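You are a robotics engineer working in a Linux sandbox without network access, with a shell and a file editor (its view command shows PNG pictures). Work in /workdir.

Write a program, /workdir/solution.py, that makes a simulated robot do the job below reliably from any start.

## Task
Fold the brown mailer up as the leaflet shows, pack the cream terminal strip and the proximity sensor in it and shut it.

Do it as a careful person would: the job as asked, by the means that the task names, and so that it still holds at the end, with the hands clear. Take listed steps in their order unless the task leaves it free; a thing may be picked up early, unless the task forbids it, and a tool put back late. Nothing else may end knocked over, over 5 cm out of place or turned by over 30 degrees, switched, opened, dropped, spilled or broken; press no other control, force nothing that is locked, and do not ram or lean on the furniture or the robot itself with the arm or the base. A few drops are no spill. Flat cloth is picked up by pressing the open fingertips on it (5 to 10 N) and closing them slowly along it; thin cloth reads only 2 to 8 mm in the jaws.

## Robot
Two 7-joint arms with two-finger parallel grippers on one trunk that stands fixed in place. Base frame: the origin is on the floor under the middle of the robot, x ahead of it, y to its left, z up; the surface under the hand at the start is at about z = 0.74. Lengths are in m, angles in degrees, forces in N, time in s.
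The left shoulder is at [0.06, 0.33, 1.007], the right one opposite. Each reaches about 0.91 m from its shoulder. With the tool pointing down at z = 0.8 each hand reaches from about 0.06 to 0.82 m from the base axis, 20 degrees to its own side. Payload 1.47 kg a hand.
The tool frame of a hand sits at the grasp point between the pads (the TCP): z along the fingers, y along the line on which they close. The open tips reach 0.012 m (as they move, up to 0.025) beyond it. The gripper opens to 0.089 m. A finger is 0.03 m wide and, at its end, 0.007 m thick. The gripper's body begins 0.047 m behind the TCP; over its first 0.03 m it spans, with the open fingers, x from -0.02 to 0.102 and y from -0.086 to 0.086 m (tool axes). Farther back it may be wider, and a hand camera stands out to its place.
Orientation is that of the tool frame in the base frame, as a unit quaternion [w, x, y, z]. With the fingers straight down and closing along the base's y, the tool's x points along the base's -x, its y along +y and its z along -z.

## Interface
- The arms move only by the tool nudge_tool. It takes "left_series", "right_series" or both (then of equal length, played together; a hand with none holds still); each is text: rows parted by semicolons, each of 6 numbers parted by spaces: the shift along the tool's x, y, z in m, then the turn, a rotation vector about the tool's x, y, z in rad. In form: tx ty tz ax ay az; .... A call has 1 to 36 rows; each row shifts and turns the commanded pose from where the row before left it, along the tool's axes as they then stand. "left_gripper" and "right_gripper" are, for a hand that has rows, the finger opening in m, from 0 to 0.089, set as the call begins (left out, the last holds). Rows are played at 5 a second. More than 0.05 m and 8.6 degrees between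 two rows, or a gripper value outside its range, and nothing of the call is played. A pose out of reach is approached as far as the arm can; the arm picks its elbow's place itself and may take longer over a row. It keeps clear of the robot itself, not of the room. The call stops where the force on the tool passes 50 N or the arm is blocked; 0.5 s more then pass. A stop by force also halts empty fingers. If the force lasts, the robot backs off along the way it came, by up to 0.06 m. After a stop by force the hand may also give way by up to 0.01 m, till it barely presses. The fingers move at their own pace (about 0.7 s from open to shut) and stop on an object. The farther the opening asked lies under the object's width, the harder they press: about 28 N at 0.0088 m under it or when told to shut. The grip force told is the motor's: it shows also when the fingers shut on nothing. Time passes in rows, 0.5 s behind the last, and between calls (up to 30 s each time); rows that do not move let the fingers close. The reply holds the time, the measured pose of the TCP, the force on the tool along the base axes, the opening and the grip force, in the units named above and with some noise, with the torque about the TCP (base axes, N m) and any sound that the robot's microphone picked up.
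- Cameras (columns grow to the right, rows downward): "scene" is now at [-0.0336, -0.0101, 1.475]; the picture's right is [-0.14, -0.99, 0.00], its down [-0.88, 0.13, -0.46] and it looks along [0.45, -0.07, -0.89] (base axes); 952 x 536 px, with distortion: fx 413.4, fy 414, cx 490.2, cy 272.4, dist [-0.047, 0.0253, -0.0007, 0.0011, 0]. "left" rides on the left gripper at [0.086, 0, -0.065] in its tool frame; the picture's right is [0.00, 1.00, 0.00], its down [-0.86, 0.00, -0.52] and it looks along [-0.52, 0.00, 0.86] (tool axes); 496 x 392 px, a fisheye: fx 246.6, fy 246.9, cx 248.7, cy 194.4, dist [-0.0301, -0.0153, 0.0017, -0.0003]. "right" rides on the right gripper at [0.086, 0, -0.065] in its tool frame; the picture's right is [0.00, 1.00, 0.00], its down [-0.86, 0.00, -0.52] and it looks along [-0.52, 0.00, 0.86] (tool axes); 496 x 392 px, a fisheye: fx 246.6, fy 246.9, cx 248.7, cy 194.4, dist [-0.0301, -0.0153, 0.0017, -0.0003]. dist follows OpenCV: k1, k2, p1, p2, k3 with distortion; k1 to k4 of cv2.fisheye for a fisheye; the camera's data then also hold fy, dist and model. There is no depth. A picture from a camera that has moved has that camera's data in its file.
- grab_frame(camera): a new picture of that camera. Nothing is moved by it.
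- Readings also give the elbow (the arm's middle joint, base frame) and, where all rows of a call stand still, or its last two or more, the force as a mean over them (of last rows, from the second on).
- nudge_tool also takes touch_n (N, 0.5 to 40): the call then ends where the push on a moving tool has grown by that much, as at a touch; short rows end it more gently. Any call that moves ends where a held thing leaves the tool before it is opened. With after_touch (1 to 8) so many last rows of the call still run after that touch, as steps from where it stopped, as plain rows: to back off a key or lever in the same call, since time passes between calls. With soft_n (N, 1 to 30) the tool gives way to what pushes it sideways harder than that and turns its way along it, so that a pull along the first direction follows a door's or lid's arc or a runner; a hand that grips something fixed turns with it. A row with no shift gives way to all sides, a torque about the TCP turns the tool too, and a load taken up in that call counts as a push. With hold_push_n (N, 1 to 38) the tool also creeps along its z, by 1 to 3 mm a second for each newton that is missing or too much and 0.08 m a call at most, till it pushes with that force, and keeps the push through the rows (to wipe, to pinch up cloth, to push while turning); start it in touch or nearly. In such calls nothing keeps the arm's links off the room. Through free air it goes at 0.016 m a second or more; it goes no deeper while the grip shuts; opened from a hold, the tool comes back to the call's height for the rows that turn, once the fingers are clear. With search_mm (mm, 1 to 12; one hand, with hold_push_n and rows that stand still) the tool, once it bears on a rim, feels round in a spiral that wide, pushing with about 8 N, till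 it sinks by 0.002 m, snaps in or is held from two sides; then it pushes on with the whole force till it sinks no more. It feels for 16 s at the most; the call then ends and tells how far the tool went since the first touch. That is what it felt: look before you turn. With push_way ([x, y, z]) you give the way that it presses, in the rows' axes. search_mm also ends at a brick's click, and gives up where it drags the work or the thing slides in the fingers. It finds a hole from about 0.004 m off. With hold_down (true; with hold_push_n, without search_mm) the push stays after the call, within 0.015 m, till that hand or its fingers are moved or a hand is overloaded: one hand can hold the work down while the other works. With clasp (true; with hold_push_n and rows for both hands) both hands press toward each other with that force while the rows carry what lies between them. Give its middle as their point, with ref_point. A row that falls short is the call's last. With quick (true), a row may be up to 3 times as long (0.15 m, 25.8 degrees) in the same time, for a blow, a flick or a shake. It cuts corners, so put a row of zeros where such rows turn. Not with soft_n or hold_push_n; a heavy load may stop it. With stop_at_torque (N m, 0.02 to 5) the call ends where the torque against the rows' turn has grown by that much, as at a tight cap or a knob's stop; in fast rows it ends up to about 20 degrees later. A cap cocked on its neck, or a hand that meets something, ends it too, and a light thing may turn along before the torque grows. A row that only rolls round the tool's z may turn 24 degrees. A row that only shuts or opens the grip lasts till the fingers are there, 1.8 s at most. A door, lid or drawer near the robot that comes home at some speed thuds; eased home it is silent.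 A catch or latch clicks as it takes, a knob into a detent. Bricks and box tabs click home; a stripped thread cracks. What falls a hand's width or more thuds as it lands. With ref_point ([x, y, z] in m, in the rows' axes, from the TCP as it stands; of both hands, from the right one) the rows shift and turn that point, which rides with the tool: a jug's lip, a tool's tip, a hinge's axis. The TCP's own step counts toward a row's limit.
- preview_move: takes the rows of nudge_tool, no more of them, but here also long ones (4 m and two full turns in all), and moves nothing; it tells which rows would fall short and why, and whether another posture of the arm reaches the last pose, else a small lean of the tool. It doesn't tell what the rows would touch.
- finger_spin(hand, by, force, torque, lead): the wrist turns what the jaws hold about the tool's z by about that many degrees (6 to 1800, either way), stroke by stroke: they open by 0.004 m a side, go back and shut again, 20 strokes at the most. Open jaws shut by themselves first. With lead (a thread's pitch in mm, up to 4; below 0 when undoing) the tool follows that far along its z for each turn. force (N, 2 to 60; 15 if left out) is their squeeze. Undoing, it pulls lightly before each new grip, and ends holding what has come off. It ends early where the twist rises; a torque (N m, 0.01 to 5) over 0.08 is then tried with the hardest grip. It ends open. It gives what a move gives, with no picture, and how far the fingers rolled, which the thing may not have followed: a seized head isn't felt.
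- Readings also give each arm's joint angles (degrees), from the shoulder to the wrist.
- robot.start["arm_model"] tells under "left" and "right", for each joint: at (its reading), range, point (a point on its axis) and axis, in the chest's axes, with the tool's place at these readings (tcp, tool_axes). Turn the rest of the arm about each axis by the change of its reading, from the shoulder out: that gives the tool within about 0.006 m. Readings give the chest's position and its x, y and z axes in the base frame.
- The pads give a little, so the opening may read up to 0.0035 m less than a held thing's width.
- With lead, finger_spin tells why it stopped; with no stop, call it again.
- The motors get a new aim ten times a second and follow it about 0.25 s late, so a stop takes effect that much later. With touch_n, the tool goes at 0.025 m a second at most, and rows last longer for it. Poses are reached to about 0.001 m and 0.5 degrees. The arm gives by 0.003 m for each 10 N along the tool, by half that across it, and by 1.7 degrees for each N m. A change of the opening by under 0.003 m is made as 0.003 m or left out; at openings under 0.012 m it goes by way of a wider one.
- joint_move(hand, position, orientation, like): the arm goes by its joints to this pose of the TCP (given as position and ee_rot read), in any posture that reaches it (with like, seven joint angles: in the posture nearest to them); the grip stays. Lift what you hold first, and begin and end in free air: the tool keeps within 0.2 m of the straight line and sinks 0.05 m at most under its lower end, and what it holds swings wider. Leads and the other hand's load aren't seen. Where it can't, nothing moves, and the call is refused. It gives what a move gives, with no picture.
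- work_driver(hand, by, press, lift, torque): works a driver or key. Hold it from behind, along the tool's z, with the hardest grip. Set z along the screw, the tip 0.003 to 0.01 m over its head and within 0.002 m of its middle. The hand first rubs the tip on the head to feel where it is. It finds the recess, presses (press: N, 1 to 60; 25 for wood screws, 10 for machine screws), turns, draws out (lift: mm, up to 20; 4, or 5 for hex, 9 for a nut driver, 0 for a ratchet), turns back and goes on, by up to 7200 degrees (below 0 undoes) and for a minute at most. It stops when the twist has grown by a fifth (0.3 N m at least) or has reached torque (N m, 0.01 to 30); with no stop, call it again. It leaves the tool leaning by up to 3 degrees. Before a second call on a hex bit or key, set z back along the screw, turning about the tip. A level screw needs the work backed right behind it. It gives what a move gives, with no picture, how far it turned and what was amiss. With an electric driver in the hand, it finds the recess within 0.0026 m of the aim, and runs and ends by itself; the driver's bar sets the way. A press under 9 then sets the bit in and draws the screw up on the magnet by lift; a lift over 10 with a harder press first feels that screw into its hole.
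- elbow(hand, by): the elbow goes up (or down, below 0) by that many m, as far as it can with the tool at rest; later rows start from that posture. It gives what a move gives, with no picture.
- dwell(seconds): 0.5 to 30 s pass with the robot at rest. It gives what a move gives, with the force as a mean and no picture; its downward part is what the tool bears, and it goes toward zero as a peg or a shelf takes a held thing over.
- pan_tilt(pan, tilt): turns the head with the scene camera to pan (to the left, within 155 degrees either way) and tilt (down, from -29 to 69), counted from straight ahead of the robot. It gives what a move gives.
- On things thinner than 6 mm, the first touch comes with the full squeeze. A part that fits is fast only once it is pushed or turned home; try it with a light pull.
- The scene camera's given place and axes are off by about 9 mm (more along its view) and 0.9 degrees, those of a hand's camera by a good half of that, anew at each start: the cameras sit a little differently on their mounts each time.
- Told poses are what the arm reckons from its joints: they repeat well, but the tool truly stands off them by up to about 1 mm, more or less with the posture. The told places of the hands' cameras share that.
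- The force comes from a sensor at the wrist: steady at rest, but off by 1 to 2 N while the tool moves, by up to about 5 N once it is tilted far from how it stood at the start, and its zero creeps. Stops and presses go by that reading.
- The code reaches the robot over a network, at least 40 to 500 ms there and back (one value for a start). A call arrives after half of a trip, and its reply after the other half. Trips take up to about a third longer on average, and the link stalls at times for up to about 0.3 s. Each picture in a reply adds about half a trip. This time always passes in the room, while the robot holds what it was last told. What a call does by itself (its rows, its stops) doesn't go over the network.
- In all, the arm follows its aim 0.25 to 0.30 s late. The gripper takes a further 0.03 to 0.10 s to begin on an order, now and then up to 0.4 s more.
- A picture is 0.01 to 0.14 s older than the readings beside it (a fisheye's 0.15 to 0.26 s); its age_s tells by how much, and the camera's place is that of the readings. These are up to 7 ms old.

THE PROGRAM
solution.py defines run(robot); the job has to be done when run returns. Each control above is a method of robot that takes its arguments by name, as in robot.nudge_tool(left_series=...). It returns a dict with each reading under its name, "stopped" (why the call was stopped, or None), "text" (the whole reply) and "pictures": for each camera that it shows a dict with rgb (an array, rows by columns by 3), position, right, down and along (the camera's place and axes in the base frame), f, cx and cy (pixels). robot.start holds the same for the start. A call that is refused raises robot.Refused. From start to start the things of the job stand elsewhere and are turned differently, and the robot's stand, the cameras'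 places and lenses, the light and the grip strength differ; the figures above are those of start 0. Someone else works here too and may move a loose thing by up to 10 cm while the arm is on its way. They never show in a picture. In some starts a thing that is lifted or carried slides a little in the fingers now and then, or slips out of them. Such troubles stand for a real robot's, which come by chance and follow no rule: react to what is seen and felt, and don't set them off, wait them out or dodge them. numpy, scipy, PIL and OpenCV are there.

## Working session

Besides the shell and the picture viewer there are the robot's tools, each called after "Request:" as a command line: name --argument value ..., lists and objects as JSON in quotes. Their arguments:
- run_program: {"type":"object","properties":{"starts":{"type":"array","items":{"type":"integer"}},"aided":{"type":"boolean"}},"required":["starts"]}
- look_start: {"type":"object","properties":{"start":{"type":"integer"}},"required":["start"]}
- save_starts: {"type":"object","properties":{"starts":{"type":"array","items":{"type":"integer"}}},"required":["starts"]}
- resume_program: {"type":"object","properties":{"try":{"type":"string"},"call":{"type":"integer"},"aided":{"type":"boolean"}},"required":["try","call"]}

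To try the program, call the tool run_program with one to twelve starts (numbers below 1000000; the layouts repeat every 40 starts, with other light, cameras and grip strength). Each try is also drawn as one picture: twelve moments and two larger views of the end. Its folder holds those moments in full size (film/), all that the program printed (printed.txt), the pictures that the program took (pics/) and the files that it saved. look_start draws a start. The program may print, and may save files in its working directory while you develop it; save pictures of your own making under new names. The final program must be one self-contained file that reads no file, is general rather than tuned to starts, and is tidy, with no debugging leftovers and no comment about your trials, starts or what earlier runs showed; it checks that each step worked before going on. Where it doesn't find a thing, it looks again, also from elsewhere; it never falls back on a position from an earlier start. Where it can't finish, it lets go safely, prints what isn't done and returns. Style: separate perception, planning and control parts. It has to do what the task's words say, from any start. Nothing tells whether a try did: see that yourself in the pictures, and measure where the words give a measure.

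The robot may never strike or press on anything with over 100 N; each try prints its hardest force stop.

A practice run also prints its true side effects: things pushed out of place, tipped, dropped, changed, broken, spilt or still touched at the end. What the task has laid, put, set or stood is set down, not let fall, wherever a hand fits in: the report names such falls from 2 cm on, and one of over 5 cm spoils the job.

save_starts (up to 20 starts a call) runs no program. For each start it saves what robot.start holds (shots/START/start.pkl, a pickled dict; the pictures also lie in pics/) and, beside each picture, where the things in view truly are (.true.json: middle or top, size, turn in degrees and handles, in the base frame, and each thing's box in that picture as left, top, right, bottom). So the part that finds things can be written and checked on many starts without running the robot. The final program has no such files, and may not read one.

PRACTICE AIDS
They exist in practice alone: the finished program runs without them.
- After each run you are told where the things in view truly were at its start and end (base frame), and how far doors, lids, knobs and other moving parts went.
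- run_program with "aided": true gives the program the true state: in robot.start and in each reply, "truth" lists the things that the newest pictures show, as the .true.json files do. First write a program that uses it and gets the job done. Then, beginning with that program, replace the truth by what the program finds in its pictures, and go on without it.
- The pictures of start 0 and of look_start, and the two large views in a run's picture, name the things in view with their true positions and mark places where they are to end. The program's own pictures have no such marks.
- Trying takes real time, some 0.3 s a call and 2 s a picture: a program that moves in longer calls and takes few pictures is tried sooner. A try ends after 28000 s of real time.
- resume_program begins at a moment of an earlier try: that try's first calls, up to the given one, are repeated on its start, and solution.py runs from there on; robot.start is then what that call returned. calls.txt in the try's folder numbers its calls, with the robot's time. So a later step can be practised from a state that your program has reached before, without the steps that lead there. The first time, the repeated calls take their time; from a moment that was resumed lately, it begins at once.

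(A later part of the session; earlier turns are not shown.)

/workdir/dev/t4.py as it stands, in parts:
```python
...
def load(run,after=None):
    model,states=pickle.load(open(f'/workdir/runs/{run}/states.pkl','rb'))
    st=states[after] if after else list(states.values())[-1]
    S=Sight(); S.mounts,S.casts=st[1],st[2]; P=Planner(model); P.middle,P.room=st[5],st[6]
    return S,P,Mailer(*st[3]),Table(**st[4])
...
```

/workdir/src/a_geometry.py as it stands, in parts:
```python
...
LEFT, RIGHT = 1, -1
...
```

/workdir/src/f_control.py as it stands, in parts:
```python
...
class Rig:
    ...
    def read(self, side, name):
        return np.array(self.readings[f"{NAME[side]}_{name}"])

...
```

```bash
cd /workdir; cat dev/t4.py dev/t1.py; cat dev/geo.py; ls -la runs/045_start30 shots/0 shots/0/pics; ls shots | wc -l; du -sh runs shots
```

```text
import pickle,json,glob,time,sys
exec(''.join(open(f).read() for f in sorted(glob.glob('/workdir/src/[a-f]_*.py'))))
np.set_printoptions(suppress=True,precision=1,linewidth=200)
def load(run,after=None):
    model,states=pickle.load(open(f'/workdir/runs/{run}/states.pkl','rb'))
    st=states[after] if after else list(states.values())[-1]
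    S=Sight(); S.mounts,S.casts=st[1],st[2]; P=Planner(model); P.middle,P.room=st[5],st[6]
    return S,P,Mailer(*st[3]),Table(**st[4])
def pics(run): return pickle.load(open(f'/workdir/runs/{run}/pics.pkl','rb'))
def overlay(S,view,m,zoom=2):
    im=cv2.resize((255*(view.rgb[...,::-1]/255)**.7).astype(np.uint8),None,fx=zoom,fy=zoom,interpolation=cv2.INTER_CUBIC)
    nums,hits,nor=S.match_outline(view,m,3)
    for rim in m.rims((1.5,)):
        cv2.polylines(im,[np.round(16*(zoom*(view.project(rim,S.mounts[view.camera])+.5)-.5)).astype(np.int32)],True,(0,255,255),1,cv2.LINE_AA,4)
    for h in hits: cv2.circle(im,tuple(np.round(zoom*(h+.5)-.5).astype(int).tolist()),1,(0,0,255),-1)
    return im
def plain(p,zoom=1): return cv2.resize((255*(np.asarray(p['rgb'])[...,::-1]/255)**.7).astype(np.uint8),None,fx=zoom,fy=zoom,interpolation=cv2.INTER_CUBIC)
import pickle,json,glob,time
exec(''.join(open('/workdir/src/'+f).read() for f in ('a_geometry.py','b_mailer.py','c_perception.py')))
np.set_printoptions(suppress=True,precision=2,linewidth=200)
def truth(n):
    T={}
    for f in glob.glob(f'/workdir/shots/{n}/pics/*.true.json'):
        d=json.load(open(f))
        for t in (d if isinstance(d,list) else d.get('things',d)): T[t['name']]=t
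    return T
def overlay(S,view,m,zoom=2):
    im=cv2.resize((255*(view.rgb[...,::-1]/255)**.7).astype(np.uint8),None,fx=zoom,fy=zoom,interpolation=cv2.INTER_CUBIC)
    nums,hits,nor=S.match_outline(view,m,3)
    for rim in m.rims((1.5,)):
        cv2.polylines(im,[np.round(16*(zoom*(view.project(rim,S.mounts[view.camera])+.5)-.5)).astype(np.int32)],True,(0,255,255),1,cv2.LINE_AA,4)
    for h in hits: cv2.circle(im,tuple(np.round(zoom*(h+.5)-.5).astype(int).tolist()),1,(0,0,255),-1)
    return im
import numpy as np, cv2
exec(open('/workdir/dev/lib0.py').read().split('class Kin')[0])
def _side(s):
    n = 'l' if s > 0 else 'r'
    m = lambda P: [(x, s * y) for x, y in P]
    return {
     n + 'fe': ('F', (0, s * 90), (s, 0), m([(-59.5, 90), (-59.5, 140), (-99, 140), (-113, 117), (-116, 90)])),
     n + 'be': ('B', (0, s * 90), (s, 0), m([(59.5, 90), (59.5, 140), (99, 140), (113, 117), (116, 90)])),
     n + 'o': ('base', (0, s * 93.3), (s, 0), m([(-56, 93.3), (56, 93.3), (56, 156.3), (-56, 156.3)])),
     n + 't': (n + 'o', (0, s * 156.3), (s, 0), m([(-54, 156.3), (54, 156.3), (54, 163.2), (-54, 163.2)])),
     n + 'i': (n + 't', (0, s * 163.2), (s, 0), m([(-52, 163.2), (52, 163.2), (49, 223), (-49, 223)])),
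     n + 'w': ('lid', (0, s * 82), (s, 0), m([(123, 82), (220, 82), (202, 134), (158, 134)]))}
PAN = {'base': (None, None, None, [(-56.5, -93.3), (56.5, -93.3), (56.5, 93.3), (-56.5, 93.3)]),
       'F': ('base', (-56.5, 0), (0, 1), [(-56.5, -90), (-117.3, -90), (-117.3, 90), (-56.5, 90)]),
       'B': ('base', (56.5, 0), (0, -1), [(56.5, -90), (119.3, -90), (119.3, 90), (56.5, 90)]),
       'lid': ('B', (119.3, 0), (0, -1), [(119.3, -82), (229, -82), (229, 82), (119.3, 82)]),
       'tuck': ('lid', (229, 0), (0, -1), [(229, -78), (275, -78), (286, -66), (286, 66), (275, 78), (229, 78)]),
       **_side(1), **_side(-1)}
def poses(A, base=None):
    T = {'base': base or (np.eye(3), np.zeros(3))}
    for k, (par, pv, ax, _) in PAN.items():
        if par:
            R, t = T[par]; Q = turn((*ax, 0), A.get(k, 0)); c = np.array([*pv, 1.5])
            T[k] = R @ Q, t + R @ (c - Q @ c)
    return T
def _box(x, y, z, st=3.):
    g = [np.linspace(a, b, int(abs(b - a) / st) + 2) for a, b in (x, y, z)]
    G = np.stack(np.meshgrid(*g, indexing='ij'), -1); m = np.ones(G.shape[:3], bool); m[1:-1, 1:-1, 1:-1] = False
    return G[m]
def _prism(poly, ax, w, st=3.):
    out = []
    for a, b in zip(poly, poly[1:] + poly[:1]):
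        a, b = np.array(a, float), np.array(b, float)
        for u in np.linspace(0, 1, int(np.linalg.norm(b - a) / st) + 2):
            p = a + u * (b - a)
            for v in np.linspace(-w, w, int(2 * w / st) + 2): out.append((p[0], v, p[1]) if ax == 'y' else (v, p[0], p[1]))
    return np.array(out)
def _cyl(r, z0, z1):
    return np.array([(r * np.cos(a), r * np.sin(a), z) for a in np.linspace(0, 6.28, 48) for z in np.arange(z0, z1, 5.)])
def tipl(o): return 24.5 + (np.sqrt(55**2 - (o / 2 - 9)**2) - np.sqrt(55**2 - 81))
_G = {}
def gripper(o):
    if o in _G: return _G[o]
    L = tipl(o); h = o / 2; u = o / 89.
    f = _prism([(h, L), (h + 4, L), (h + 7, L - 4), (h + 7, L - 10), (h + 12.5, L - 10), (h + 12.5, L - 40), (h, L - 40)], 'x', 15, 2.)
    el = (50 + 36 * np.sin(u * 1.5), -36 - 28 * u ** 1.5)
    k = _prism([(h + 2, L - 40), (h + 13, L - 40), (h + 24, L - 54 + 4 * u), el, (el[0], el[1] - 11), (45, -47 - 30 * u), (8 + 25 * u, -47)], 'x', 14)
    mir = np.array([1, -1, 1])
    _G[o] = {'f+': f, 'f-': f * mir, 'link': np.vstack([k, k * mir]),
        'body': np.vstack([_box((-25, 25), (-50, 50), (-47, -80), 4), _box((-33, 33), (-50, 50), (-80, -150), 5)]),
        'block': _box((-57, -32), (-19, 19), (-118, -77)),
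        'cam': np.vstack([_prism([(70, -73), (88, -63), (95, -63), (109, -85), (89, -96)], 'y', 20), _prism([(35, -123), (80, -94), (74, -85), (35, -110)], 'y', 15)]),
        'wrist': np.vstack([_cyl(40, -192, -150), _cyl(46, -290, -192)])}
    return _G[o]
def pdist(P, poly):
    poly = np.array(poly, float); q = P[:, :2]; d = np.full(len(P), 1e9); ins = np.ones(len(P), bool)
    e = np.roll(poly, -1, 0) - poly; sg = np.sign((poly[:, 0] * e[:, 1] - poly[:, 1] * e[:, 0]).sum())
    for a, v in zip(poly, e):
        w = q - a; t = np.clip(w @ v / (v @ v), 0, 1); d = np.minimum(d, np.linalg.norm(w - t[:, None] * v, axis=1))
        ins &= sg * (v[0] * w[:, 1] - v[1] * w[:, 0]) >= 0
    dz = abs(P[:, 2] - 1.5) - 1.5
    return np.where(ins, dz, np.hypot(d, np.maximum(dz, 0)))
def world(tcp, R, o): return {k: v @ R.T + tcp for k, v in gripper(o).items()}
def clear(tcp, R, o, A, n=4, base=None, other=None):
    T = poses(A, base); out = []
    for k, P in world(tcp, R, o).items():
        out.append((P[:, 2].min(), k, 'table', P[P[:, 2].argmin()]))
        for name, (Q, t) in T.items():
            d = pdist((P - t) @ Q, PAN[name][3]); i = d.argmin(); out.append((d[i], k, name, P[i]))
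        if other is not None:
            from scipy.spatial import cKDTree
            d = cKDTree(np.vstack(list(world(*other).values()))).query(P)[0]; out.append((d.min(), k, 'other', P[d.argmin()]))
    out.sort(key=lambda v: v[0]); return out[:n]
def say(tag, c): print(tag, ' | '.join('%s-%s %.0f @%s' % (k, n, d, np.round(p).astype(int)) if i == 0 else '%s-%s %.0f' % (k, n, d) for i, (d, k, n, p) in enumerate(c)))
def OUT(s): return rz(-90 * s) @ DOWN
def cs(a): return np.cos(np.radians(a)), np.sin(np.radians(a))
def tcp(p, R, off=(0, 0, 24.5)): return np.array(p, float) - R @ np.array(off, float)
def draw(name, scenes):
    rows = []
    for A, hands in scenes:
        ims = []
        for ex, ey in (((0, -1, 0), (-1, 0, 0)), ((0, -1, 0), (0, 0, -1)), ((1, 0, 0), (0, 0, -1))):
            im = np.full((400, 480, 3), 255, np.uint8); B = np.array([ex, ey]).T; c = np.array([240, 200 if ey[2] == 0 else 380])
            for h in hands:
                for k, P in world(*h).items():
                    q = (P @ B + c).astype(int); q = q[(q[:, 0] >= 0) & (q[:, 0] < 480) & (q[:, 1] >= 0) & (q[:, 1] < 400)]; im[q[:, 1], q[:, 0]] = (90, 90, 90) if k[0] != 'f' else (200, 0, 0)
            for k, (Q, t) in poses(A).items():
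                P = np.c_[PAN[k][3], np.full(len(PAN[k][3]), 1.5)] @ Q.T + t
                cv2.polylines(im, [(P @ B + c).astype(np.int32)], True, (0, 100, 200), 1, cv2.LINE_AA)
            ims.append(im)
        rows.append(np.hstack(ims))
    cv2.imwrite(name, np.vstack(rows))
runs/045_start30:
total 1684
drwxr-xr-x  2 agent agent    4096 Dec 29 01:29 .
drwxr-xr-x 55 agent agent    4096 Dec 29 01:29 ..
-rw-r--r--  1 agent agent    7297 Jan  1  1970 calls.txt
-rw-r--r--  1 agent agent 1322322 Jan  1  1970 film.png
-rw-r--r--  1 agent agent   40469 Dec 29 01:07 log.txt
-rw-r--r--  1 agent agent      39 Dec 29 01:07 printed.txt
-rw-r--r--  1 agent agent   79520 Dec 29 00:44 solution.py
-rw-r--r--  1 agent agent  254326 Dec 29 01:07 states.pkl

shots/0:
total 2652
drwxr-xr-x  3 agent agent    4096 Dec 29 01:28 .
drwxr-xr-x 42 agent agent    4096 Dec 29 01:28 ..
drwxr-xr-x  2 agent agent    4096 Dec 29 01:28 pics
-rw-r--r--  1 agent agent 2702478 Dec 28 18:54 start.pkl

shots/0/pics:
total 1128
drwxr-xr-x 2 agent agent   4096 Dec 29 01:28 .
drwxr-xr-x 3 agent agent   4096 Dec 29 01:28 ..
-rw-r--r-- 1 agent agent    270 Jan  1  1970 000_left.json
-rw-r--r-- 1 agent agent 247882 Jan  1  1970 000_left.png
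-rw-r--r-- 1 agent agent   3470 Jan  1  1970 000_left.true.json
-rw-r--r-- 1 agent agent    271 Jan  1  1970 000_right.json
-rw-r--r-- 1 agent agent 283294 Jan  1  1970 000_right.png
-rw-r--r-- 1 agent agent   3473 Jan  1  1970 000_right.true.json
-rw-r--r-- 1 agent agent    278 Jan  1  1970 000_scene.json
-rw-r--r-- 1 agent agent 582034 Jan  1  1970 000_scene.png
-rw-r--r-- 1 agent agent   3492 Jan  1  1970 000_scene.true.json
40
303M	runs
150M	shots
```

```bash
cd /workdir; tail -22 runs/045_start16/log.txt | cut -c1-260; echo; tail -12 runs/045_start16/calls.txt | cut -c1-200; cat runs/045_start16/printed.txt; echo; sed -n 31,66p runs/045_start8/log.txt | cut -c1-220; echo; tail -3 runs/045_start13/calls.txt; cat runs/045_start13/printed.txt; ls runs/045_start13
```

```text
241   596s lay_in                     l nudg p[ 1.9 24.3  7.9] o38.7 f[1.8 0.4 0.3] T(489 -2 z0 y-3.0 t0) 
242   599s lay_in/leave               l nudg p[-10.5  23.8 119.1] o38.7 f[2.  0.9 0.2] T(489 -2 z0 y-3.0 t0) 
243   602s pack/inspect               l nudg p[ 93.5  -0.2 266.3] o88.4 f[1.8 0.  0.3] T(489 -2 z0 y-3.0 t0) 
244   603s look                       l dwel p[ 93.7   0.3 266.1] o88.4 f[1.8 0.6 0.2] T(489 -2 z0 y-3.0 t0) 
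       PART terminal strip score 0.69 at 472 31 90  err(-19.0 9.4 -86.0) local [-19.1  32.9]
246   606s go_home                    l nudg p[-77.6 386.1 307.7] o88.4 f[1.6 0.7 0.5] T(489 -2 z0 y-3.0 t0) 
247    FIND 488.9 -2.7 -3.6 moved 0.1 err(-0.1 -0.7 -0.6) ag 1.00 cpu 0.2 lid=4 T(489 -2 z0 y-3.0 t0)
       PART proximity sensor score 0.83 at 622 -270 287  err(-1.5 1.0 -2.0) local [ 150.3 -258.3]
249   610s set_out                    r join p[ -43.4 -419.6  296.4] o0.0 f[ 0.1  0.1 -0.3] T(489 -2 z0 y-3.0 t0) 
250   612s set_out                    r nudg p[ -43.4 -419.3  299.2] o58.0 f[ 0.5  0.  -0.2] T(489 -2 z0 y-3.0 t0) 
       PLAN right way 0 cost 1.1 [ 45. -36. -38. 127. -33.  83. -91.]
251   615s pick_up/hover              r nudg p[ 148.1 -252.8  123.1] o58.0 f[ 0.4 -0.2  0.2] T(489 -2 z0 y-3.0 t0) 
252   616s look                       r dwel p[ 147.1 -252.7  123.1] o58.0 f[ 0.5 -0.2 -0.1] T(489 -2 z0 y-3.0 t0) 
       PART proximity sensor score 0.85 at 624 -271 288  err(-0.5 0.0 -0.5) local [ 151.4 -259.3]
254   618s pick_up                    r nudg p[ 147.7 -254.4   37.9] o58.0 f[ 0.3  0.  -0.3] T(489 -2 z0 y-3.0 t0) sensor(597 -228 z12 y-71 t0) 
255   620s pick_up                    r nudg p[ 148.2 -254.4    8.2] o58.0 f[ 0.  -0.1 -0.5] T(489 -2 z0 y-3.0 t0) 
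256   622s pick_up                    r nudg p[ 148.3 -255.1    4.4] o11.7 f[ 0.3 -0.2 -0.3] T(489 -2 z0 y-3.0 t0) sensor(606 -221 z12 y-72 t1) 
257   623s pick_up                    r nudg p[ 148.3 -254.     8.3] o58.5 f[-0.   0.2 -0.3] T(489 -2 z0 y-3.0 t0) 
258   625s pick_up/hover              r nudg p[ 148.3 -254.   123.8] o58.5 f[ 0.3  0.  -0.3] T(489 -2 z0 y-3.0 t0) 
259   626s look                       r dwel p[ 148.2 -253.7  123.4] o58.5 f[ 0.4  0.1 -0.3] T(489 -2 z0 y-3.0 t0) 
       PART proximity sensor score 0.90 at 606 -221 288  err(-0.5 0.0 0.5) local [ 130.2 -210.5]
261   632s pick_up/hover              r nudg p[ 136.7 -219.3  123.6] o58.5 f[0.1 0.1 0.2] T(489 -2 z0 y-3.0 t0) 

250 611.9 s nudge_tool
251 614.7 s nudge_tool
252 615.9 s dwell
253 616.0 s grab_frame
254 618.3 s nudge_tool
255 620.3 s nudge_tool
256 621.8 s nudge_tool
257 623.3 s nudge_tool
258 624.9 s nudge_tool
259 626.0 s dwell
260 626.1 s grab_frame
261 631.9 s nudge_tool
Stopped: the right hand was held up: the pose is out of reach. Not done: pack the parts; fold the wings and the tuck; shut the lid.

 35    52s set_out                    r join p[ 112.7 -304.4  309.8] o88.9 f[ 0.1 -0.5  0. ] T(312 -92 z0 y-9.0 t0) 
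 36    54s set_out                    r nudg p[ 109.4 -299.5  299.1] o0.0 f[-0.3 -0.  -0.1] T(312 -92 z0 y-9.0 t0) 
       PLAN right way 0 cost 0.4 [ 86. -82. -56. 109. -36. 116.  43.]
 37    57s approach                   r nudg p[96.2 -8.  68.5] o0.0 f[ 0.  -0.3  0.4] T(312 -92 z0 y-9.0 t0) 
 38    FIND 312.5 -92.3 -8.0 moved 0.3 err(0.5 -0.3 1.0) ag 1.00 cpu 0.3  T(312 -92 z0 y-9.0 t0)
 39    59s approach/approach          r nudg p[96.2 -7.1 20.6] o0.0 f[ 0.  -0.1  0.6] T(312 -92 z0 y-9.0 t0) 
 40    61s hold_down/touch            r nudg p[96.2 -8.1  8.2] o0.0 f[-0.1 -0.4  1.8] T(312 -92 z1 y-9.0 t0) STOP stopped in row 8 (right hand): the force on the tool changed by as much as was asked; the 
 41    62s hold_down                  r nudg p[96.9 -7.3  6.3] o0.0 f[-5.8 -8.1 26.9] T(313 -92 z1 y-9.0 t0) 
 42    FIND 313.2 -91.7 -8.0 moved 1.0 err(0.2 0.3 1.0) ag 1.00 cpu 0.3  T(313 -92 z1 y-9.0 t0)
 43    67s set_out                    l join p[ 51.  412.5 308.2] o88.9 f[ 0.2 -0.1  0.2] T(313 -92 z1 y-9.0 t0) 
 44    68s set_out                    l nudg p[ 51.8 412.9 296.1] o40.3 f[ 0.2 -0.1  0.1] T(313 -92 z1 y-9.0 t0) 
       PLAN left way 1 cost 2.5 [ 57. -38. -39. 127. -25.  80. -72.]
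 45    74s lift_front_edge/approach   l nudg p[-89.3  28.9  11.7] o40.3 f[ 0.2 -0.2  0.2] T(313 -92 z1 y-9.0 t0) 
 46    76s lift_front_edge/touch      l nudg p[-89.3  29.7   5. ] o40.3 f[-0.2  0.1  0.5] T(313 -92 z1 y-9.0 t0) STOP stopped in row 4 (left hand): the force on the tool changed by as much as was asked; the c
 47    79s lift_front_edge/seat       l nudg p[-98.4  26.2   2.9] o40.3 f[-0.4 -0.1  0.9] T(313 -92 z1 y-9.0 t0) 
 48    80s lift_front_edge            l dwel p[-98.4  26.2   3. ] o40.3 f[ 0.1 -0.3  1.1] T(313 -92 z1 y-9.0 t0) 
 49    81s lift_front_edge            l nudg p[-95.5  25.7   4.4] o41.1 f[-3.3  0.3  5.3] T(313 -92 z1 y-9.0 t0) 
 50    84s lift_front_edge            l nudg p[-74.   26.7  30.5] o40.3 f[ 0.1  0.3 -0.1] T(313 -92 z1 y-9.0 t0) 
 51    87s lift_front_edge            l nudg p[-42.1  27.2  63. ] o40.3 f[-0.3  0.1  0. ] T(313 -92 z1 y-9.0 t0) 
 52    89s lift_front_edge            l nudg p[-3.8 27.1 87.6] o40.3 f[-0.2 -0.  -0.2] T(313 -92 z1 y-9.0 t0) 
 53    92s lift_front_edge            l nudg p[ 40.4  27.7 100.6] o40.3 f[-0.1  0.2  0.2] T(313 -92 z1 y-9.0 t0) 
 54    94s lift_front_edge            l nudg p[13.8 27.5 58.2] o40.3 f[0.  0.  0.4] T(313 -92 z1 y-9.0 t0) 
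 55    96s lift_front_edge/free       l nudg p[-109.    26.8  109.7] o40.3 f[0.1 0.2 0.2] T(313 -92 z1 y-9.0 t0) 
 56   103s raise_front_wall/scoop     l nudg p[ 48.   26.6 150.1] o70.5 f[0.  0.  0.2] T(313 -92 z1 y-9.0 t0) 
 57   105s raise_front_wall/pinch     l nudg p[ 51.7  26.3 151.1] o70.5 f[-0.1  0.1  0.2] T(313 -92 z1 y-9.0 t0) 
 58   106s raise_front_wall           l nudg p[ 51.5  26.1 144.8] o0.0 f[-0.2  0.1 -0.2] T(313 -92 z1 y-9.0 t0) 
 59   108s raise_front_wall           l nudg p[ 51.6  26.1 151. ] o69.9 f[-0.1 -0.2  0.1] T(313 -92 z1 y-9.0 t0) 
 60   109s raise_front_wall           l nudg p[ 51.1  26.6 210.6] o69.9 f[0.2 0.  0.4] T(313 -92 z1 y-9.0 t0) 
 61   112s go_home                    l nudg p[ 46.1 410.2 303.5] o69.9 f[-0.   0.1  0. ] T(313 -92 z1 y-9.0 t0) 
 62   114s let_go/leave               r nudg p[97.6 -9.1 56.7] o0.0 f[-0.3 -0.1  0.1] T(313 -92 z1 y-9.0 t0) 
 63   116s go_home                    r nudg p[ 107.4 -301.6  298.8] o0.0 f[-0.1  0.2  0. ] T(313 -92 z1 y-9.0 t0) 
 64    FIND 313.4 -91.7 -8.0 moved 0.1 err(0.4 0.3 1.0) ag 1.00 cpu 0.2  T(313 -92 z1 y-9.0 t0)
 65   118s set_out                    r join p[ 108.  -301.1  299. ] o0.0 f[ 0.  -0.3  0.1] T(313 -92 z1 y-9.0 t0) 
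 66   119s set_out                    r nudg p[ 108.  -301.2  298.8] o0.0 f[-0.1  0.1  0.3] T(313 -92 z1 y-9.0 t0) 
       PLAN right way 0 cost 0.3 [ 86. -82. -56. 109. -36. 116.  43.]
 67   122s approach                   r nudg p[98.5 -8.2 66.8] o0.0 f[-0.1 -0.1  0.2] T(313 -92 z1 y-9.0 t0) 

54 104.2 s nudge_tool
55 105.5 s nudge_tool
56 111.7 s nudge_tool
Stopped: the left hand was held up: the pose is out of reach. Not done: fold the front wall up; fold the back wall up; fold the ears and the side walls in; pack the parts; fold the wings and the tuck; shut the lid.
calls.txt
film.png
log.txt
pics.pkl
printed.txt
solution.py
states.pkl
```

```bash
cd /workdir; sed -n '/== pack/,$p' runs/045_start30/log.txt | cut -c1-240
```

```text
== pack ()
227    FIND 471.3 -78.7 -2.0 moved 0.1 err(1.3 0.3 -0.0) ag 1.00 cpu 0.2 lid=5 T(470 -79 z0 y-2.0 t0)
       PART terminal strip score 0.90 at 452 210 312  err(3.5 -2.0 2.5) local [-29.1 287.8]
229   567s set_out                    l join p[-96.  412.9 296.1] o35.9 f[-0.4  0.2  0.6] T(470 -79 z0 y-2.0 t0) 
230   568s set_out                    l nudg p[-95.5 412.4 299.1] o58.1 f[-0.4 -0.   0.6] T(470 -79 z0 y-2.0 t0) 
       PLAN left way 1 cost 1.7 [ 61. -31. -42. 120. -25.  95. -23.]
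231   571s pick_up/hover              l nudg p[-28.1 287.1 123.9] o58.1 f[-0.2 -0.   0.8] T(470 -79 z0 y-2.0 t0) 
232   572s look                       l dwel p[-28.1 287.1 123.2] o58.1 f[-0.4 -0.   0.6] T(470 -79 z0 y-2.0 t0) 
       PART terminal strip score 0.92 at 446 215 308  err(-3.5 3.0 -0.5) local [-36.3 292.6]
234   574s pick_up                    l nudg p[-35.2 292.7  37.9] o58.1 f[-0.3 -0.1  0.6] T(470 -79 z0 y-2.0 t0) 
235   576s pick_up                    l nudg p[-35.9 292.    8.7] o58.1 f[-0.1 -0.1  0.4] T(470 -79 z0 y-2.0 t0) 
236   577s pick_up                    l nudg p[-36.4 292.6   5.2] o30.0 f[-0.3 -0.2  0.6] T(470 -79 z0 y-2.0 t0) 
237   579s lay_in                     l nudg p[-36.2 292.7  92.6] o30.0 f[-0.2  0.1  0.2] T(470 -79 z0 y-2.0 t0) strip(448 211 z95 y-52 t0) 
238    FIND 471.3 -78.6 -2.0 moved 0.0 err(1.3 0.4 -0.0) ag 1.00 cpu 0.2 lid=5 T(470 -79 z0 y-2.0 t0)
239   588s lay_in                     l nudg p[ -4.7 104.2  92. ] o30.0 f[-0.6  0.3  0.1] T(470 -79 z0 y-2.0 t0) strip(466 26 z95 y178 t0) 
240   589s lay_in                     l nudg p[-1.7 22.8 91.9] o30.0 f[-0.1  0.3  0. ] T(470 -79 z0 y-2.0 t0) strip(466 -56 z95 y178 t0) 
241   591s lay_in                     l nudg p[ 4.2 22.8 22.1] o30.0 f[-0.3  0.2  0.1] T(470 -79 z0 y-2.0 t0) strip(472 -56 z25 y178 t0) 
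242   594s lay_in/touch               l nudg p[ 5.3 22.8  8.2] o30.0 f[-0.6  0.1  0.7] T(470 -79 z0 y-2.0 t0) strip(472 -56 z11 y178 t0) STOP stopped in row 8 (left hand): the force on the tool changed by as much as was asked; the c
243   595s lay_in                     l nudg p[ 3.8 22.7  9.1] o38.6 f[-0.2 -0.   0.3] T(470 -79 z0 y-2.0 t0) 
244   598s lay_in/leave               l nudg p[-11.7  23.8 119.9] o38.6 f[-0.4  0.2  0.3] T(470 -79 z0 y-2.0 t0) 
245   600s pack/inspect               l nudg p[ 92.4   0.1 266.9] o88.5 f[-0.3 -0.1  0.6] T(470 -79 z0 y-2.0 t0) 
246   601s look                       l dwel p[ 92.3   0.6 266.6] o88.5 f[-0.7 -0.   0.7] T(470 -79 z0 y-2.0 t0) 
       PART terminal strip score 0.69 at 452 -46 93  err(-19.7 10.4 -85.0) local [-20.2  32.3]
248   604s go_home                    l nudg p[-46.4 390.6 308.2] o88.5 f[-0.3 -0.  -0.2] T(470 -79 z0 y-2.0 t0) 
249    FIND 471.2 -78.5 -2.0 moved 0.1 err(1.2 0.5 -0.0) ag 1.00 cpu 0.3 lid=5 T(470 -79 z0 y-2.0 t0)
       PART proximity sensor score 0.80 at 455 -482 283  err(1.0 2.5 -1.0) local [  -1.9 -404.3]
251   609s set_out                    r join p[ -39.3 -417.2  295.8] o0.0 f[-0.1  0.3  0.3] T(470 -79 z0 y-2.0 t0) 
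252   611s set_out                    r nudg p[ -39.8 -416.   298.7] o58.1 f[-0.   0.3  0.2] T(470 -79 z0 y-2.0 t0) 
       PLAN right way 0 cost 1.5 [ 61. -50. -52. 122. -49.  94. -85.]
253   613s pick_up/hover              r nudg p[  -5.  -398.3  124. ] o58.1 f[ 0.2  0.4 -0.1] T(470 -79 z0 y-2.0 t0) 
254   614s look                       r dwel p[  -4.7 -398.3  124.4] o58.1 f[0.1 0.5 0. ] T(470 -79 z0 y-2.0 t0) 
       PART proximity sensor score 0.85 at 455 -484 284  err(1.0 1.5 0.5) local [  -1.8 -405.3]
256   616s pick_up                    r nudg p[  -4.6 -399.2   39.1] o58.1 f[-0.1  0.2  0. ] T(470 -79 z0 y-2.0 t0) 
257   618s pick_up                    r nudg p[  -4.1 -399.6    8.9] o58.1 f[0.3 0.3 0.3] T(470 -79 z0 y-2.0 t0) 
258   619s pick_up                    r nudg p[  -4.  -400.3    5.5] o27.7 f[-0.3  0.5  0.1] T(470 -79 z0 y-2.0 t0) 
259   622s lay_in                     r nudg p[  -4.2 -399.9   92.8] o27.7 f[ 0.2  0.3 -0.5] T(470 -79 z0 y-2.0 t0) sensor(455 -485 z99 y-75 t0) 
260    FIND 471.3 -78.6 -2.0 moved 0.1 err(1.3 0.4 -0.0) ag 1.00 cpu 0.3 lid=5 T(470 -79 z0 y-2.0 t0)
261   629s lay_in                     r nudg p[ -8.2 -24.6  91.2] o27.7 f[ 0.2  0.  -0.3] T(470 -79 z0 y-2.0 t0) sensor(469 -103 z98 y-2 t0) 
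262   631s lay_in                     r nudg p[ -3.  -25.2  21.9] o27.7 f[ 0.1  0.2 -0.3] T(470 -79 z0 y-2.0 t0) sensor(474 -104 z28 y-2 t0) 
263   633s lay_in/touch               r nudg p[ -2.8 -25.7   8.5] o27.7 f[ 0.3 -0.1  0.4] T(470 -79 z0 y-2.0 t0) sensor(474 -104 z15 y-2 t0) STOP stopped in row 7 (right hand): the force on the tool changed by as much as was asked; the 
264   634s lay_in                     r nudg p[ -2.9 -25.6   9.1] o36.3 f[ 0.4  0.1 -0.1] T(470 -79 z0 y-2.0 t0) 
265   637s lay_in/leave               r nudg p[-16.9 -22.5 119.1] o36.3 f[-0.1  0.2  0. ] T(470 -79 z0 y-2.0 t0) 
266   639s pack/inspect               r nudg p[ 94.2   0.  265.9] o88.1 f[ 0.4  0.2 -0.1] T(470 -79 z0 y-2.0 t0) 
267   640s look                       r dwel p[ 93.8   0.2 266.1] o88.1 f[ 0.2  0.4 -0.2] T(470 -79 z0 y-2.0 t0) 
       PART proximity sensor score 0.74 at 445 -125 262  err(-28.7 -20.6 83.5) local [-24.3 -46.9]
269   644s go_home                    r nudg p[ -22.  -387.3  308.7] o88.1 f[0.9 0.  0.1] T(470 -79 z0 y-2.0 t0) 
== done pack call 269 T(470 -79 z0 y-2.0 t0) F=90 B=89 lfe=90 rfe=90 lbe=90 rbe=90 lo=90 ro=90 lt=86 rt=87 li=93 ri=92
== fold_flaps ()
270    FIND 471.3 -78.6 -2.1 moved 0.1 err(1.3 0.4 -0.1) ag 1.00 cpu 0.3 lid=5 T(470 -79 z0 y-2.0 t0)
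271   649s set_out                    r join p[ -47.  -256.   318.9] o88.1 f[-0.2  1.2  1.4] T(470 -79 z0 y-2.0 t0) 
272   650s set_out                    r nudg p[ -47.  -245.   318.2] o44.5 f[-0.1  1.2  1.5] T(470 -79 z0 y-2.0 t0) 
       PLAN right way 0 cost 2.2 [-14.   6. -28. 125.  61. 118.  38.]
273   653s approach                   r nudg p[  52.2 -131.7  217.7] o44.5 f[0.3 1.  0.9] T(470 -79 z0 y-2.0 t0) 
274    FIND 471.3 -78.6 -2.0 moved 0.1 err(1.3 0.4 -0.0) ag 1.00 cpu 0.3 lid=5 T(470 -79 z0 y-2.0 t0)
275   655s approach/approach          r nudg p[ 51.8 -51.5 218.1] o44.5 f[0.6 1.  0.9] T(470 -79 z0 y-2.0 t0) 
276   657s pinch                      r nudg p[ 51.6 -50.2 217.9] o3.1 f[0.6 1.3 1.1] T(470 -79 z0 y-2.0 t0) 
277   657s pinch/set                  r nudg p[ 56.3 -50.1 218.1] o3.1 f[0.3 0.6 3.7] T(470 -79 z0 y-2.0 t0) tuck=0 
278    FIND 471.3 -78.7 -2.1 moved 0.1 err(1.3 0.3 -0.1) ag 1.00 cpu 0.3 lid=1 T(470 -79 z0 y-2.0 t0)
279   660s set_out                    l join p[-75.1 262.  317.8] o88.5 f[-0.8  0.9  0.4] T(470 -79 z1 y-2.0 t0) 
280   661s set_out                    l nudg p[-75.2 252.9 315.8] o56.6 f[-0.8  0.7  0.3] T(470 -79 z1 y-2.0 t0) 
       PLAN left way 0 cost 0.6 [ 71. -66. -73. 145.  21.  54. -94.]
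281   665s fold_wing                  l nudg p[107.7 162.8 133. ] o56.6 f[-1.2  0.4  0.7] T(470 -79 z1 y-2.0 t0) 
282   673s fold_wing/bend             l nudg p[ 52.8  58.4 122.5] o56.9 f[-2.  2.  1.] T(469 -81 z1 y-1.0 t0) lid=-1 lw=130 
283   674s fold_wing                  l nudg p[ 50.2  48.9 121.9] o35.9 f[-2.5  1.4  0.3] T(470 -80 z1 y-2.0 t0) lw=145 
284   675s fold_wing                  l nudg p[ 51.5  47.9 122.2] o19.9 f[-2.7  0.6  1. ] T(471 -80 z1 y-2.0 t0) lw=157 
285   677s fold_wing                  l nudg p[ 55.   48.7 121.4] o7.4 f[-1.7  0.9  0.9] T(471 -80 z0 y-2.0 t0) lw=172 
286   684s fold_flaps/bend            r nudg p[ 19.6 -51.1 151.8] o3.1 f[1.2 0.5 2. ] T(472 -80 z0 y-2.0 t0) rw=-7 tuck=121 
287   696s fold_flaps                 r dwel p[ 19.5 -51.2 151.8] o3.1 f[1.4 1.1 2. ] T(472 -80 z0 y-2.0 t0) 
288   699s fold_flaps/ease            r nudg p[ 14.8 -50.9 186.7] o3.1 f[1.2 1.  0.9] T(471 -80 z1 y-2.0 t0) rw=-1 tuck=74 
289   701s let_go                     r nudg p[ 14.5 -50.5 186.8] o30.0 f[-0.   1.3  1. ] T(472 -81 z1 y-2.0 t0) tuck=72 
290   703s let_go/leave               r nudg p[  14.4 -138.7  186.6] o30.0 f[-0.1  1.   1.1] T(472 -81 z0 y-2.0 t0) 
291   705s go_home                    r nudg p[ -39.  -244.5  319.2] o30.0 f[0.2 1.2 0.9] T(472 -81 z1 y-1.0 t0) 
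292   708s set_out                    r join p[ -47.  -246.   314.7] o30.0 f[0.2 1.2 0.9] T(472 -81 z1 y-1.0 t0) sensor(477 -106 z15 y-1 t0) 
293   709s set_out                    r nudg p[ -47.  -249.   315.3] o56.2 f[-0.  1.  1.] T(472 -81 z0 y-1.0 t0) 
       PLAN right way 0 cost 0.4 [ -21.    1.  -20.  124.   56.  112. -136.]
294   712s fold_wing                  r nudg p[ 107.6 -162.   133.3] o56.2 f[0.2 0.9 0.8] T(472 -81 z1 y-1.0 t0) 
295   720s fold_wing/bend             r nudg p[ 52.9 -57.9 123.3] o56.2 f[-0.1 -0.3  1.1] T(471 -80 z1 y-2.0 t0) rw=131 
296   721s fold_wing                  r nudg p[ 49.3 -49.6 122.6] o36.3 f[-0.5 -0.4  0.9] T(473 -81 z1 y-1.0 t0) rw=143 strip(475 -58 z11 y179 t0) 
297   722s fold_wing                  r nudg p[ 51.2 -49.3 123.5] o19.5 f[-0.5  1.5  1. ] T(472 -82 z1 y-1.0 t0) rw=156 
298   723s fold_wing                  r nudg p[ 54.2 -49.4 123.2] o8.2 f[1.7 0.9 1.1] T(471 -81 z1 y-2.0 t0) rw=172 
299   725s let_go                     l nudg p[ 55.4  48.5 121.4] o24.6 f[-1.6  1.1  0.8] T(471 -81 z0 y-2.0 t0) lw=159 
300   727s let_go/leave               l nudg p[ 55.1 160.1 145.7] o24.6 f[-1.   0.4  0.7] T(471 -80 z1 y-3.0 t0) lw=104 
301   729s go_home                    l nudg p[-76.9 249.1 313.8] o24.6 f[-1.2  0.3  1.3] T(471 -80 z1 y-3.0 t0) 
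302   731s set_out                    l join p[-74.6 288.8 302.3] o24.6 f[-0.7  0.3  1. ] T(472 -80 z1 y-3.0 t0) 
303   733s set_out                    l nudg p[-74.6 289.  302.4] o0.0 f[-0.6  0.2  0.8] T(472 -80 z0 y-3.0 t0) 
       PLAN left way 0 cost 0.4 [ 15. -24. -21. 133.  37.  79. -17.]
304   735s approach                   l nudg p[-33.2  86.7 130.1] o0.0 f[-0.3  0.2  0.4] T(471 -80 z1 y-3.0 t0) 
305    FIND 473.0 -79.5 -3.1 moved 4.1 err(2.0 0.5 -0.1) ag 1.00 cpu 0.3 lid=2 T(471 -80 z1 y-3.0 t0)
306   737s approach/approach          l nudg p[-33.3  86.7  82.6] o0.0 f[-0.6  0.3  0.7] T(472 -80 z0 y-3.0 t0) 
307   739s hold_down/touch            l nudg p[-32.9  87.1  69.7] o0.0 f[-1.1  1.   2. ] T(472 -80 z1 y-3.0 t0) STOP stopped in row 8 (left hand): the force on the tool changed by as much as was asked; the c
308   741s hold_down                  l nudg p[-33.   86.   68.5] o0.0 f[-4.8  3.  11.9] T(472 -80 z1 y-3.0 t0) 
309    FIND 473.2 -79.7 -3.3 moved 0.5 err(1.2 0.3 -0.3) ag 1.00 cpu 0.3 lid=2 T(472 -80 z1 y-3.0 t0)
310   743s let_go                     r nudg p[ 53.4 -47.6 122.7] o24.2 f[-0.7  0.6  0.8] T(472 -80 z0 y-3.0 t0) rw=157 
311   746s let_go/leave               r nudg p[  56.5 -158.   145.8] o23.8 f[0.3 1.1 0.7] T(472 -80 z0 y-3.0 t0) rw=104 
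312   747s go_home                    r nudg p[ -43.7 -245.4  315.2] o23.8 f[-0.2  1.   1.1] T(472 -80 z0 y-3.0 t0) 
== done fold_flaps call 312 T(472 -80 z0 y-3.0 t0) F=90 B=90 lfe=90 rfe=90 lbe=90 rbe=90 lo=90 ro=90 lt=86 rt=87 li=93 ri=92 lw=104 rw=104 tuck=72
== shut ()
313    FIND 474.0 -79.7 -3.1 moved 1.0 err(2.0 0.3 -0.1) ag 1.00 cpu 0.3 lid=0 T(472 -80 z0 y-3.0 t0)
314   753s set_out                    r join p[ -66.7 -350.8  295.9] o23.8 f[-0.2  0.5 -0.1] T(472 -80 z0 y-3.0 t0) 
315   754s set_out                    r nudg p[ -66.6 -351.4  298.1] o49.5 f[-0.3  0.5 -0.1] T(472 -80 z0 y-3.0 t0) 
       PLAN right way 1 cost 2.5 [-87. -24.  51. 114.  24. 100.  53.]
316   759s shut/approach              r nudg p[ 48.9 -24.9 199. ] o49.5 f[-0.   0.3 -0.3] T(472 -80 z0 y-3.0 t0) 
317   762s shut/bend                  r nudg p[ 37.2 -24.9 149.5] o49.9 f[-0.9  0.6  2.1] T(472 -80 z0 y-3.0 t0) lid=2 tuck=113 
318   769s shut/lower                 r nudg p[-28.3 -25.5  80.3] o50.3 f[0.1 0.3 3.1] T(472 -80 z0 y-3.0 t0) lid=64 tuck=115 
319   769s shut                       l nudg p[-33.9  86.5  77.9] o0.0 f[-0.5  0.2  0.7] T(472 -80 z0 y-3.0 t0) 
320   772s shut/approach              l nudg p[-18.6  50.9 117.1] o0.0 f[-0.5  0.3  1. ] T(472 -80 z0 y-3.0 t0) 
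321   775s shut/touch                 l nudg p[-25.5  50.2 103.5] o0.0 f[-0.4  0.1  1.1] T(472 -80 z0 y-3.0 t0) STOP stopped in row 9 (left hand): the force on the tool changed by as much as was asked; the c
322   776s shut/free                  r nudg p[-37.6 -26.   85.5] o62.0 f[0.5 0.4 1.7] T(464 -80 z0 y-3.0 t0) F=88 lid=62 tuck=110 strip(467 -58 z11 y176 t0) sensor(470 -107 z15 y-3 t0) 
323   777s let_go/leave               r nudg p[-77.1 -45.9 156.9] o62.0 f[-0.   0.4 -0.1] T(463 -80 z0 y-3.0 t0) tuck=104 
324   780s go_home                    r nudg p[  39.  -349.7  304.5] o62.0 f[-0.   0.1 -0.2] T(463 -80 z0 y-3.0 t0) 
325   785s shut/press                 l nudg p[-37.2  50.6  68.8] o0.0 f[-0.1  0.2  3. ] T(459 -78 z0 y-2.0 t0) lid=88 tuck=91 strip(462 -56 z11 y178 t0) sensor(466 -105 z15 y-2 t0) 
326   798s shut                       l dwel p[-37.2  50.7  68.7] o0.0 f[-0.4 -0.   1.6] T(459 -78 z0 y-2.0 t0) 
327   799s let_go/leave               l nudg p[-38.7  50.5 117.2] o0.0 f[-0.7  0.4  0.5] T(459 -78 z0 y-2.0 t0) 
328   802s go_home                    l nudg p[-84.1 320.  297. ] o0.0 f[-0.4  0.1  0.2] T(459 -78 z0 y-2.0 t0) 
330   803s look                       l dwel p[-83.7 319.6 297.3] o0.0 f[-0.6  0.3  0.5] T(459 -78 z0 y-2.0 t0) 
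331    FIND 459.0 -78.0 -1.0 moved 19.2 err(0.0 0.0 1.0) ag 1.00 cpu 0.3 lid=92 T(459 -78 z0 y-2.0 t0)
== done shut call 331 T(459 -78 z0 y-2.0 t0) F=89 B=91 lfe=90 rfe=90 lbe=90 rbe=90 lo=90 ro=90 lt=86 rt=87 li=93 ri=92 lid=88 lw=103 rw=103 tuck=91
```

```bash
cd /workdir; cat > /tmp/a.py <<'E'
exec(open('/workdir/dev/t4.py').read())
for r in ('045_start6','045_start8','045_start13','045_start16','045_start30'):
    S,P,m,t=load(r)
    print(r,m.x,m.y,m.yaw,'room',P.room,'mid',P.middle,'edge',t.edge)
a=P.arms[LEFT]; print(a.limits.T, a.zero); print(a.points); print(a.axes); print(P.arms[RIGHT].limits.T)
E
python3 /tmp/a.py; python3 - <<'E'
import pickle
s=pickle.load(open('/workdir/shots/0/start.pkl','rb')); print(s.keys()); print(s['text'][:1500])
E
grep -l preview /workdir/dev/s*.py /workdir/runs/*/calls.txt | head
```

```text
045_start6 431.0764807004961 12.345561229437259 6.437282259804171 room (np.float64(-760.0), np.float64(744.0)) mid 15 edge 184.0
045_start8 433.17107790724515 -72.6845139766759 -0.6920928658120165 room (np.float64(-760.0), np.float64(748.0)) mid -75 edge 184.0
045_start13 374.1988018601415 -196.99501993191703 13.071140506340484 room (np.float64(-736.0), np.float64(756.0)) mid -199.92209228552176 edge 188.0
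045_start16 488.94141621112306 -2.586084878324624 -3.6638836281111913 room (np.float64(-668.0), np.float64(756.0)) mid 0 edge 420.0
045_start30 459.0462940594906 -77.98477145760296 -1.0347279088584374 room (np.float64(-760.0), np.float64(756.0)) mid -75 edge 280.0
[[-175. -116. -175.   -3. -175.  -95. -175.]
 [ 175.  118.  175.  181.  175.  178.  175.]] [  43.8    3.4    4.9   98.3   -0.3   78.3 -131.2]
[[  59.8  330.1 1007. ]
 [  59.8  330.1 1007. ]
 [  72.5  317.9 1299.5]
 [ 107.1  278.6 1296.3]
 [ 339.1   15.1 1302.7]
 [ 339.1   15.1 1302.7]
 [ 389.3  -42.  1205.7]]
[[ 0.   0.  -1. ]
 [ 0.7  0.7  0. ]
 [-0.   0.  -1. ]
 [ 0.8  0.7 -0. ]
 [-0.6  0.7  0.2]
 [ 0.8  0.7  0. ]
 [ 0.   0.   1. ]]
[[-175. -116. -175.   -3. -175.  -95. -175.]
 [ 175.  118.  175.  181.  175.  178.  175.]]
dict_keys(['stopped', 'text', 'time_s', 'left_position', 'left_ee_rot', 'left_wrist_force', 'left_wrist_torque', 'left_opening', 'left_finger_force', 'left_joint angles', 'left_elbow', 'right_position', 'right_ee_rot', 'right_wrist_force', 'right_wrist_torque', 'right_opening', 'right_finger_force', 'right_joint angles', 'right_elbow', 'chest position', 'chest axes', 'head pan, tilt', 'pictures', 'arm_model'])
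time_s: 0.0
left_position: [0.4162, 0.2026, 1.0599]
left_ee_rot: [0.0, -0.001, 1.0, 0.0]
left_wrist_force: [0.0, 0.0, 0.0]
left_wrist_torque: [0.0, 0.0, 0.0]
left_opening: 0.0888
left_finger_force: 0.2
left_joint angles: [38.0, -20.4, -15.3, 121.3, -5.4, 78.5, -155.2]
left_elbow: [0.0249, 0.3751, 1.2991]
right_position: [0.5588, -0.1561, 0.973]
right_ee_rot: [-0.001, -0.001, 1.0, 0.0]
right_wrist_force: [0.0, 0.0, 0.0]
right_wrist_torque: [0.0, 0.0, 0.0]
right_opening: 0.0888
right_finger_force: 0.0
right_joint angles: [-21.7, 15.0, 45.6, 102.2, -11.6, 67.7, -152.7]
right_elbow: [0.1781, -0.336, 1.28]
chest position: [-0.0001, 0.0001, 1.0071]
chest axes: [[1.0, 0.0004, 0.0], [-0.0004, 1.0, 0.0], [0.0, 0.0, 1.0]]
head pan, tilt: [-8.3, 62.9]
```

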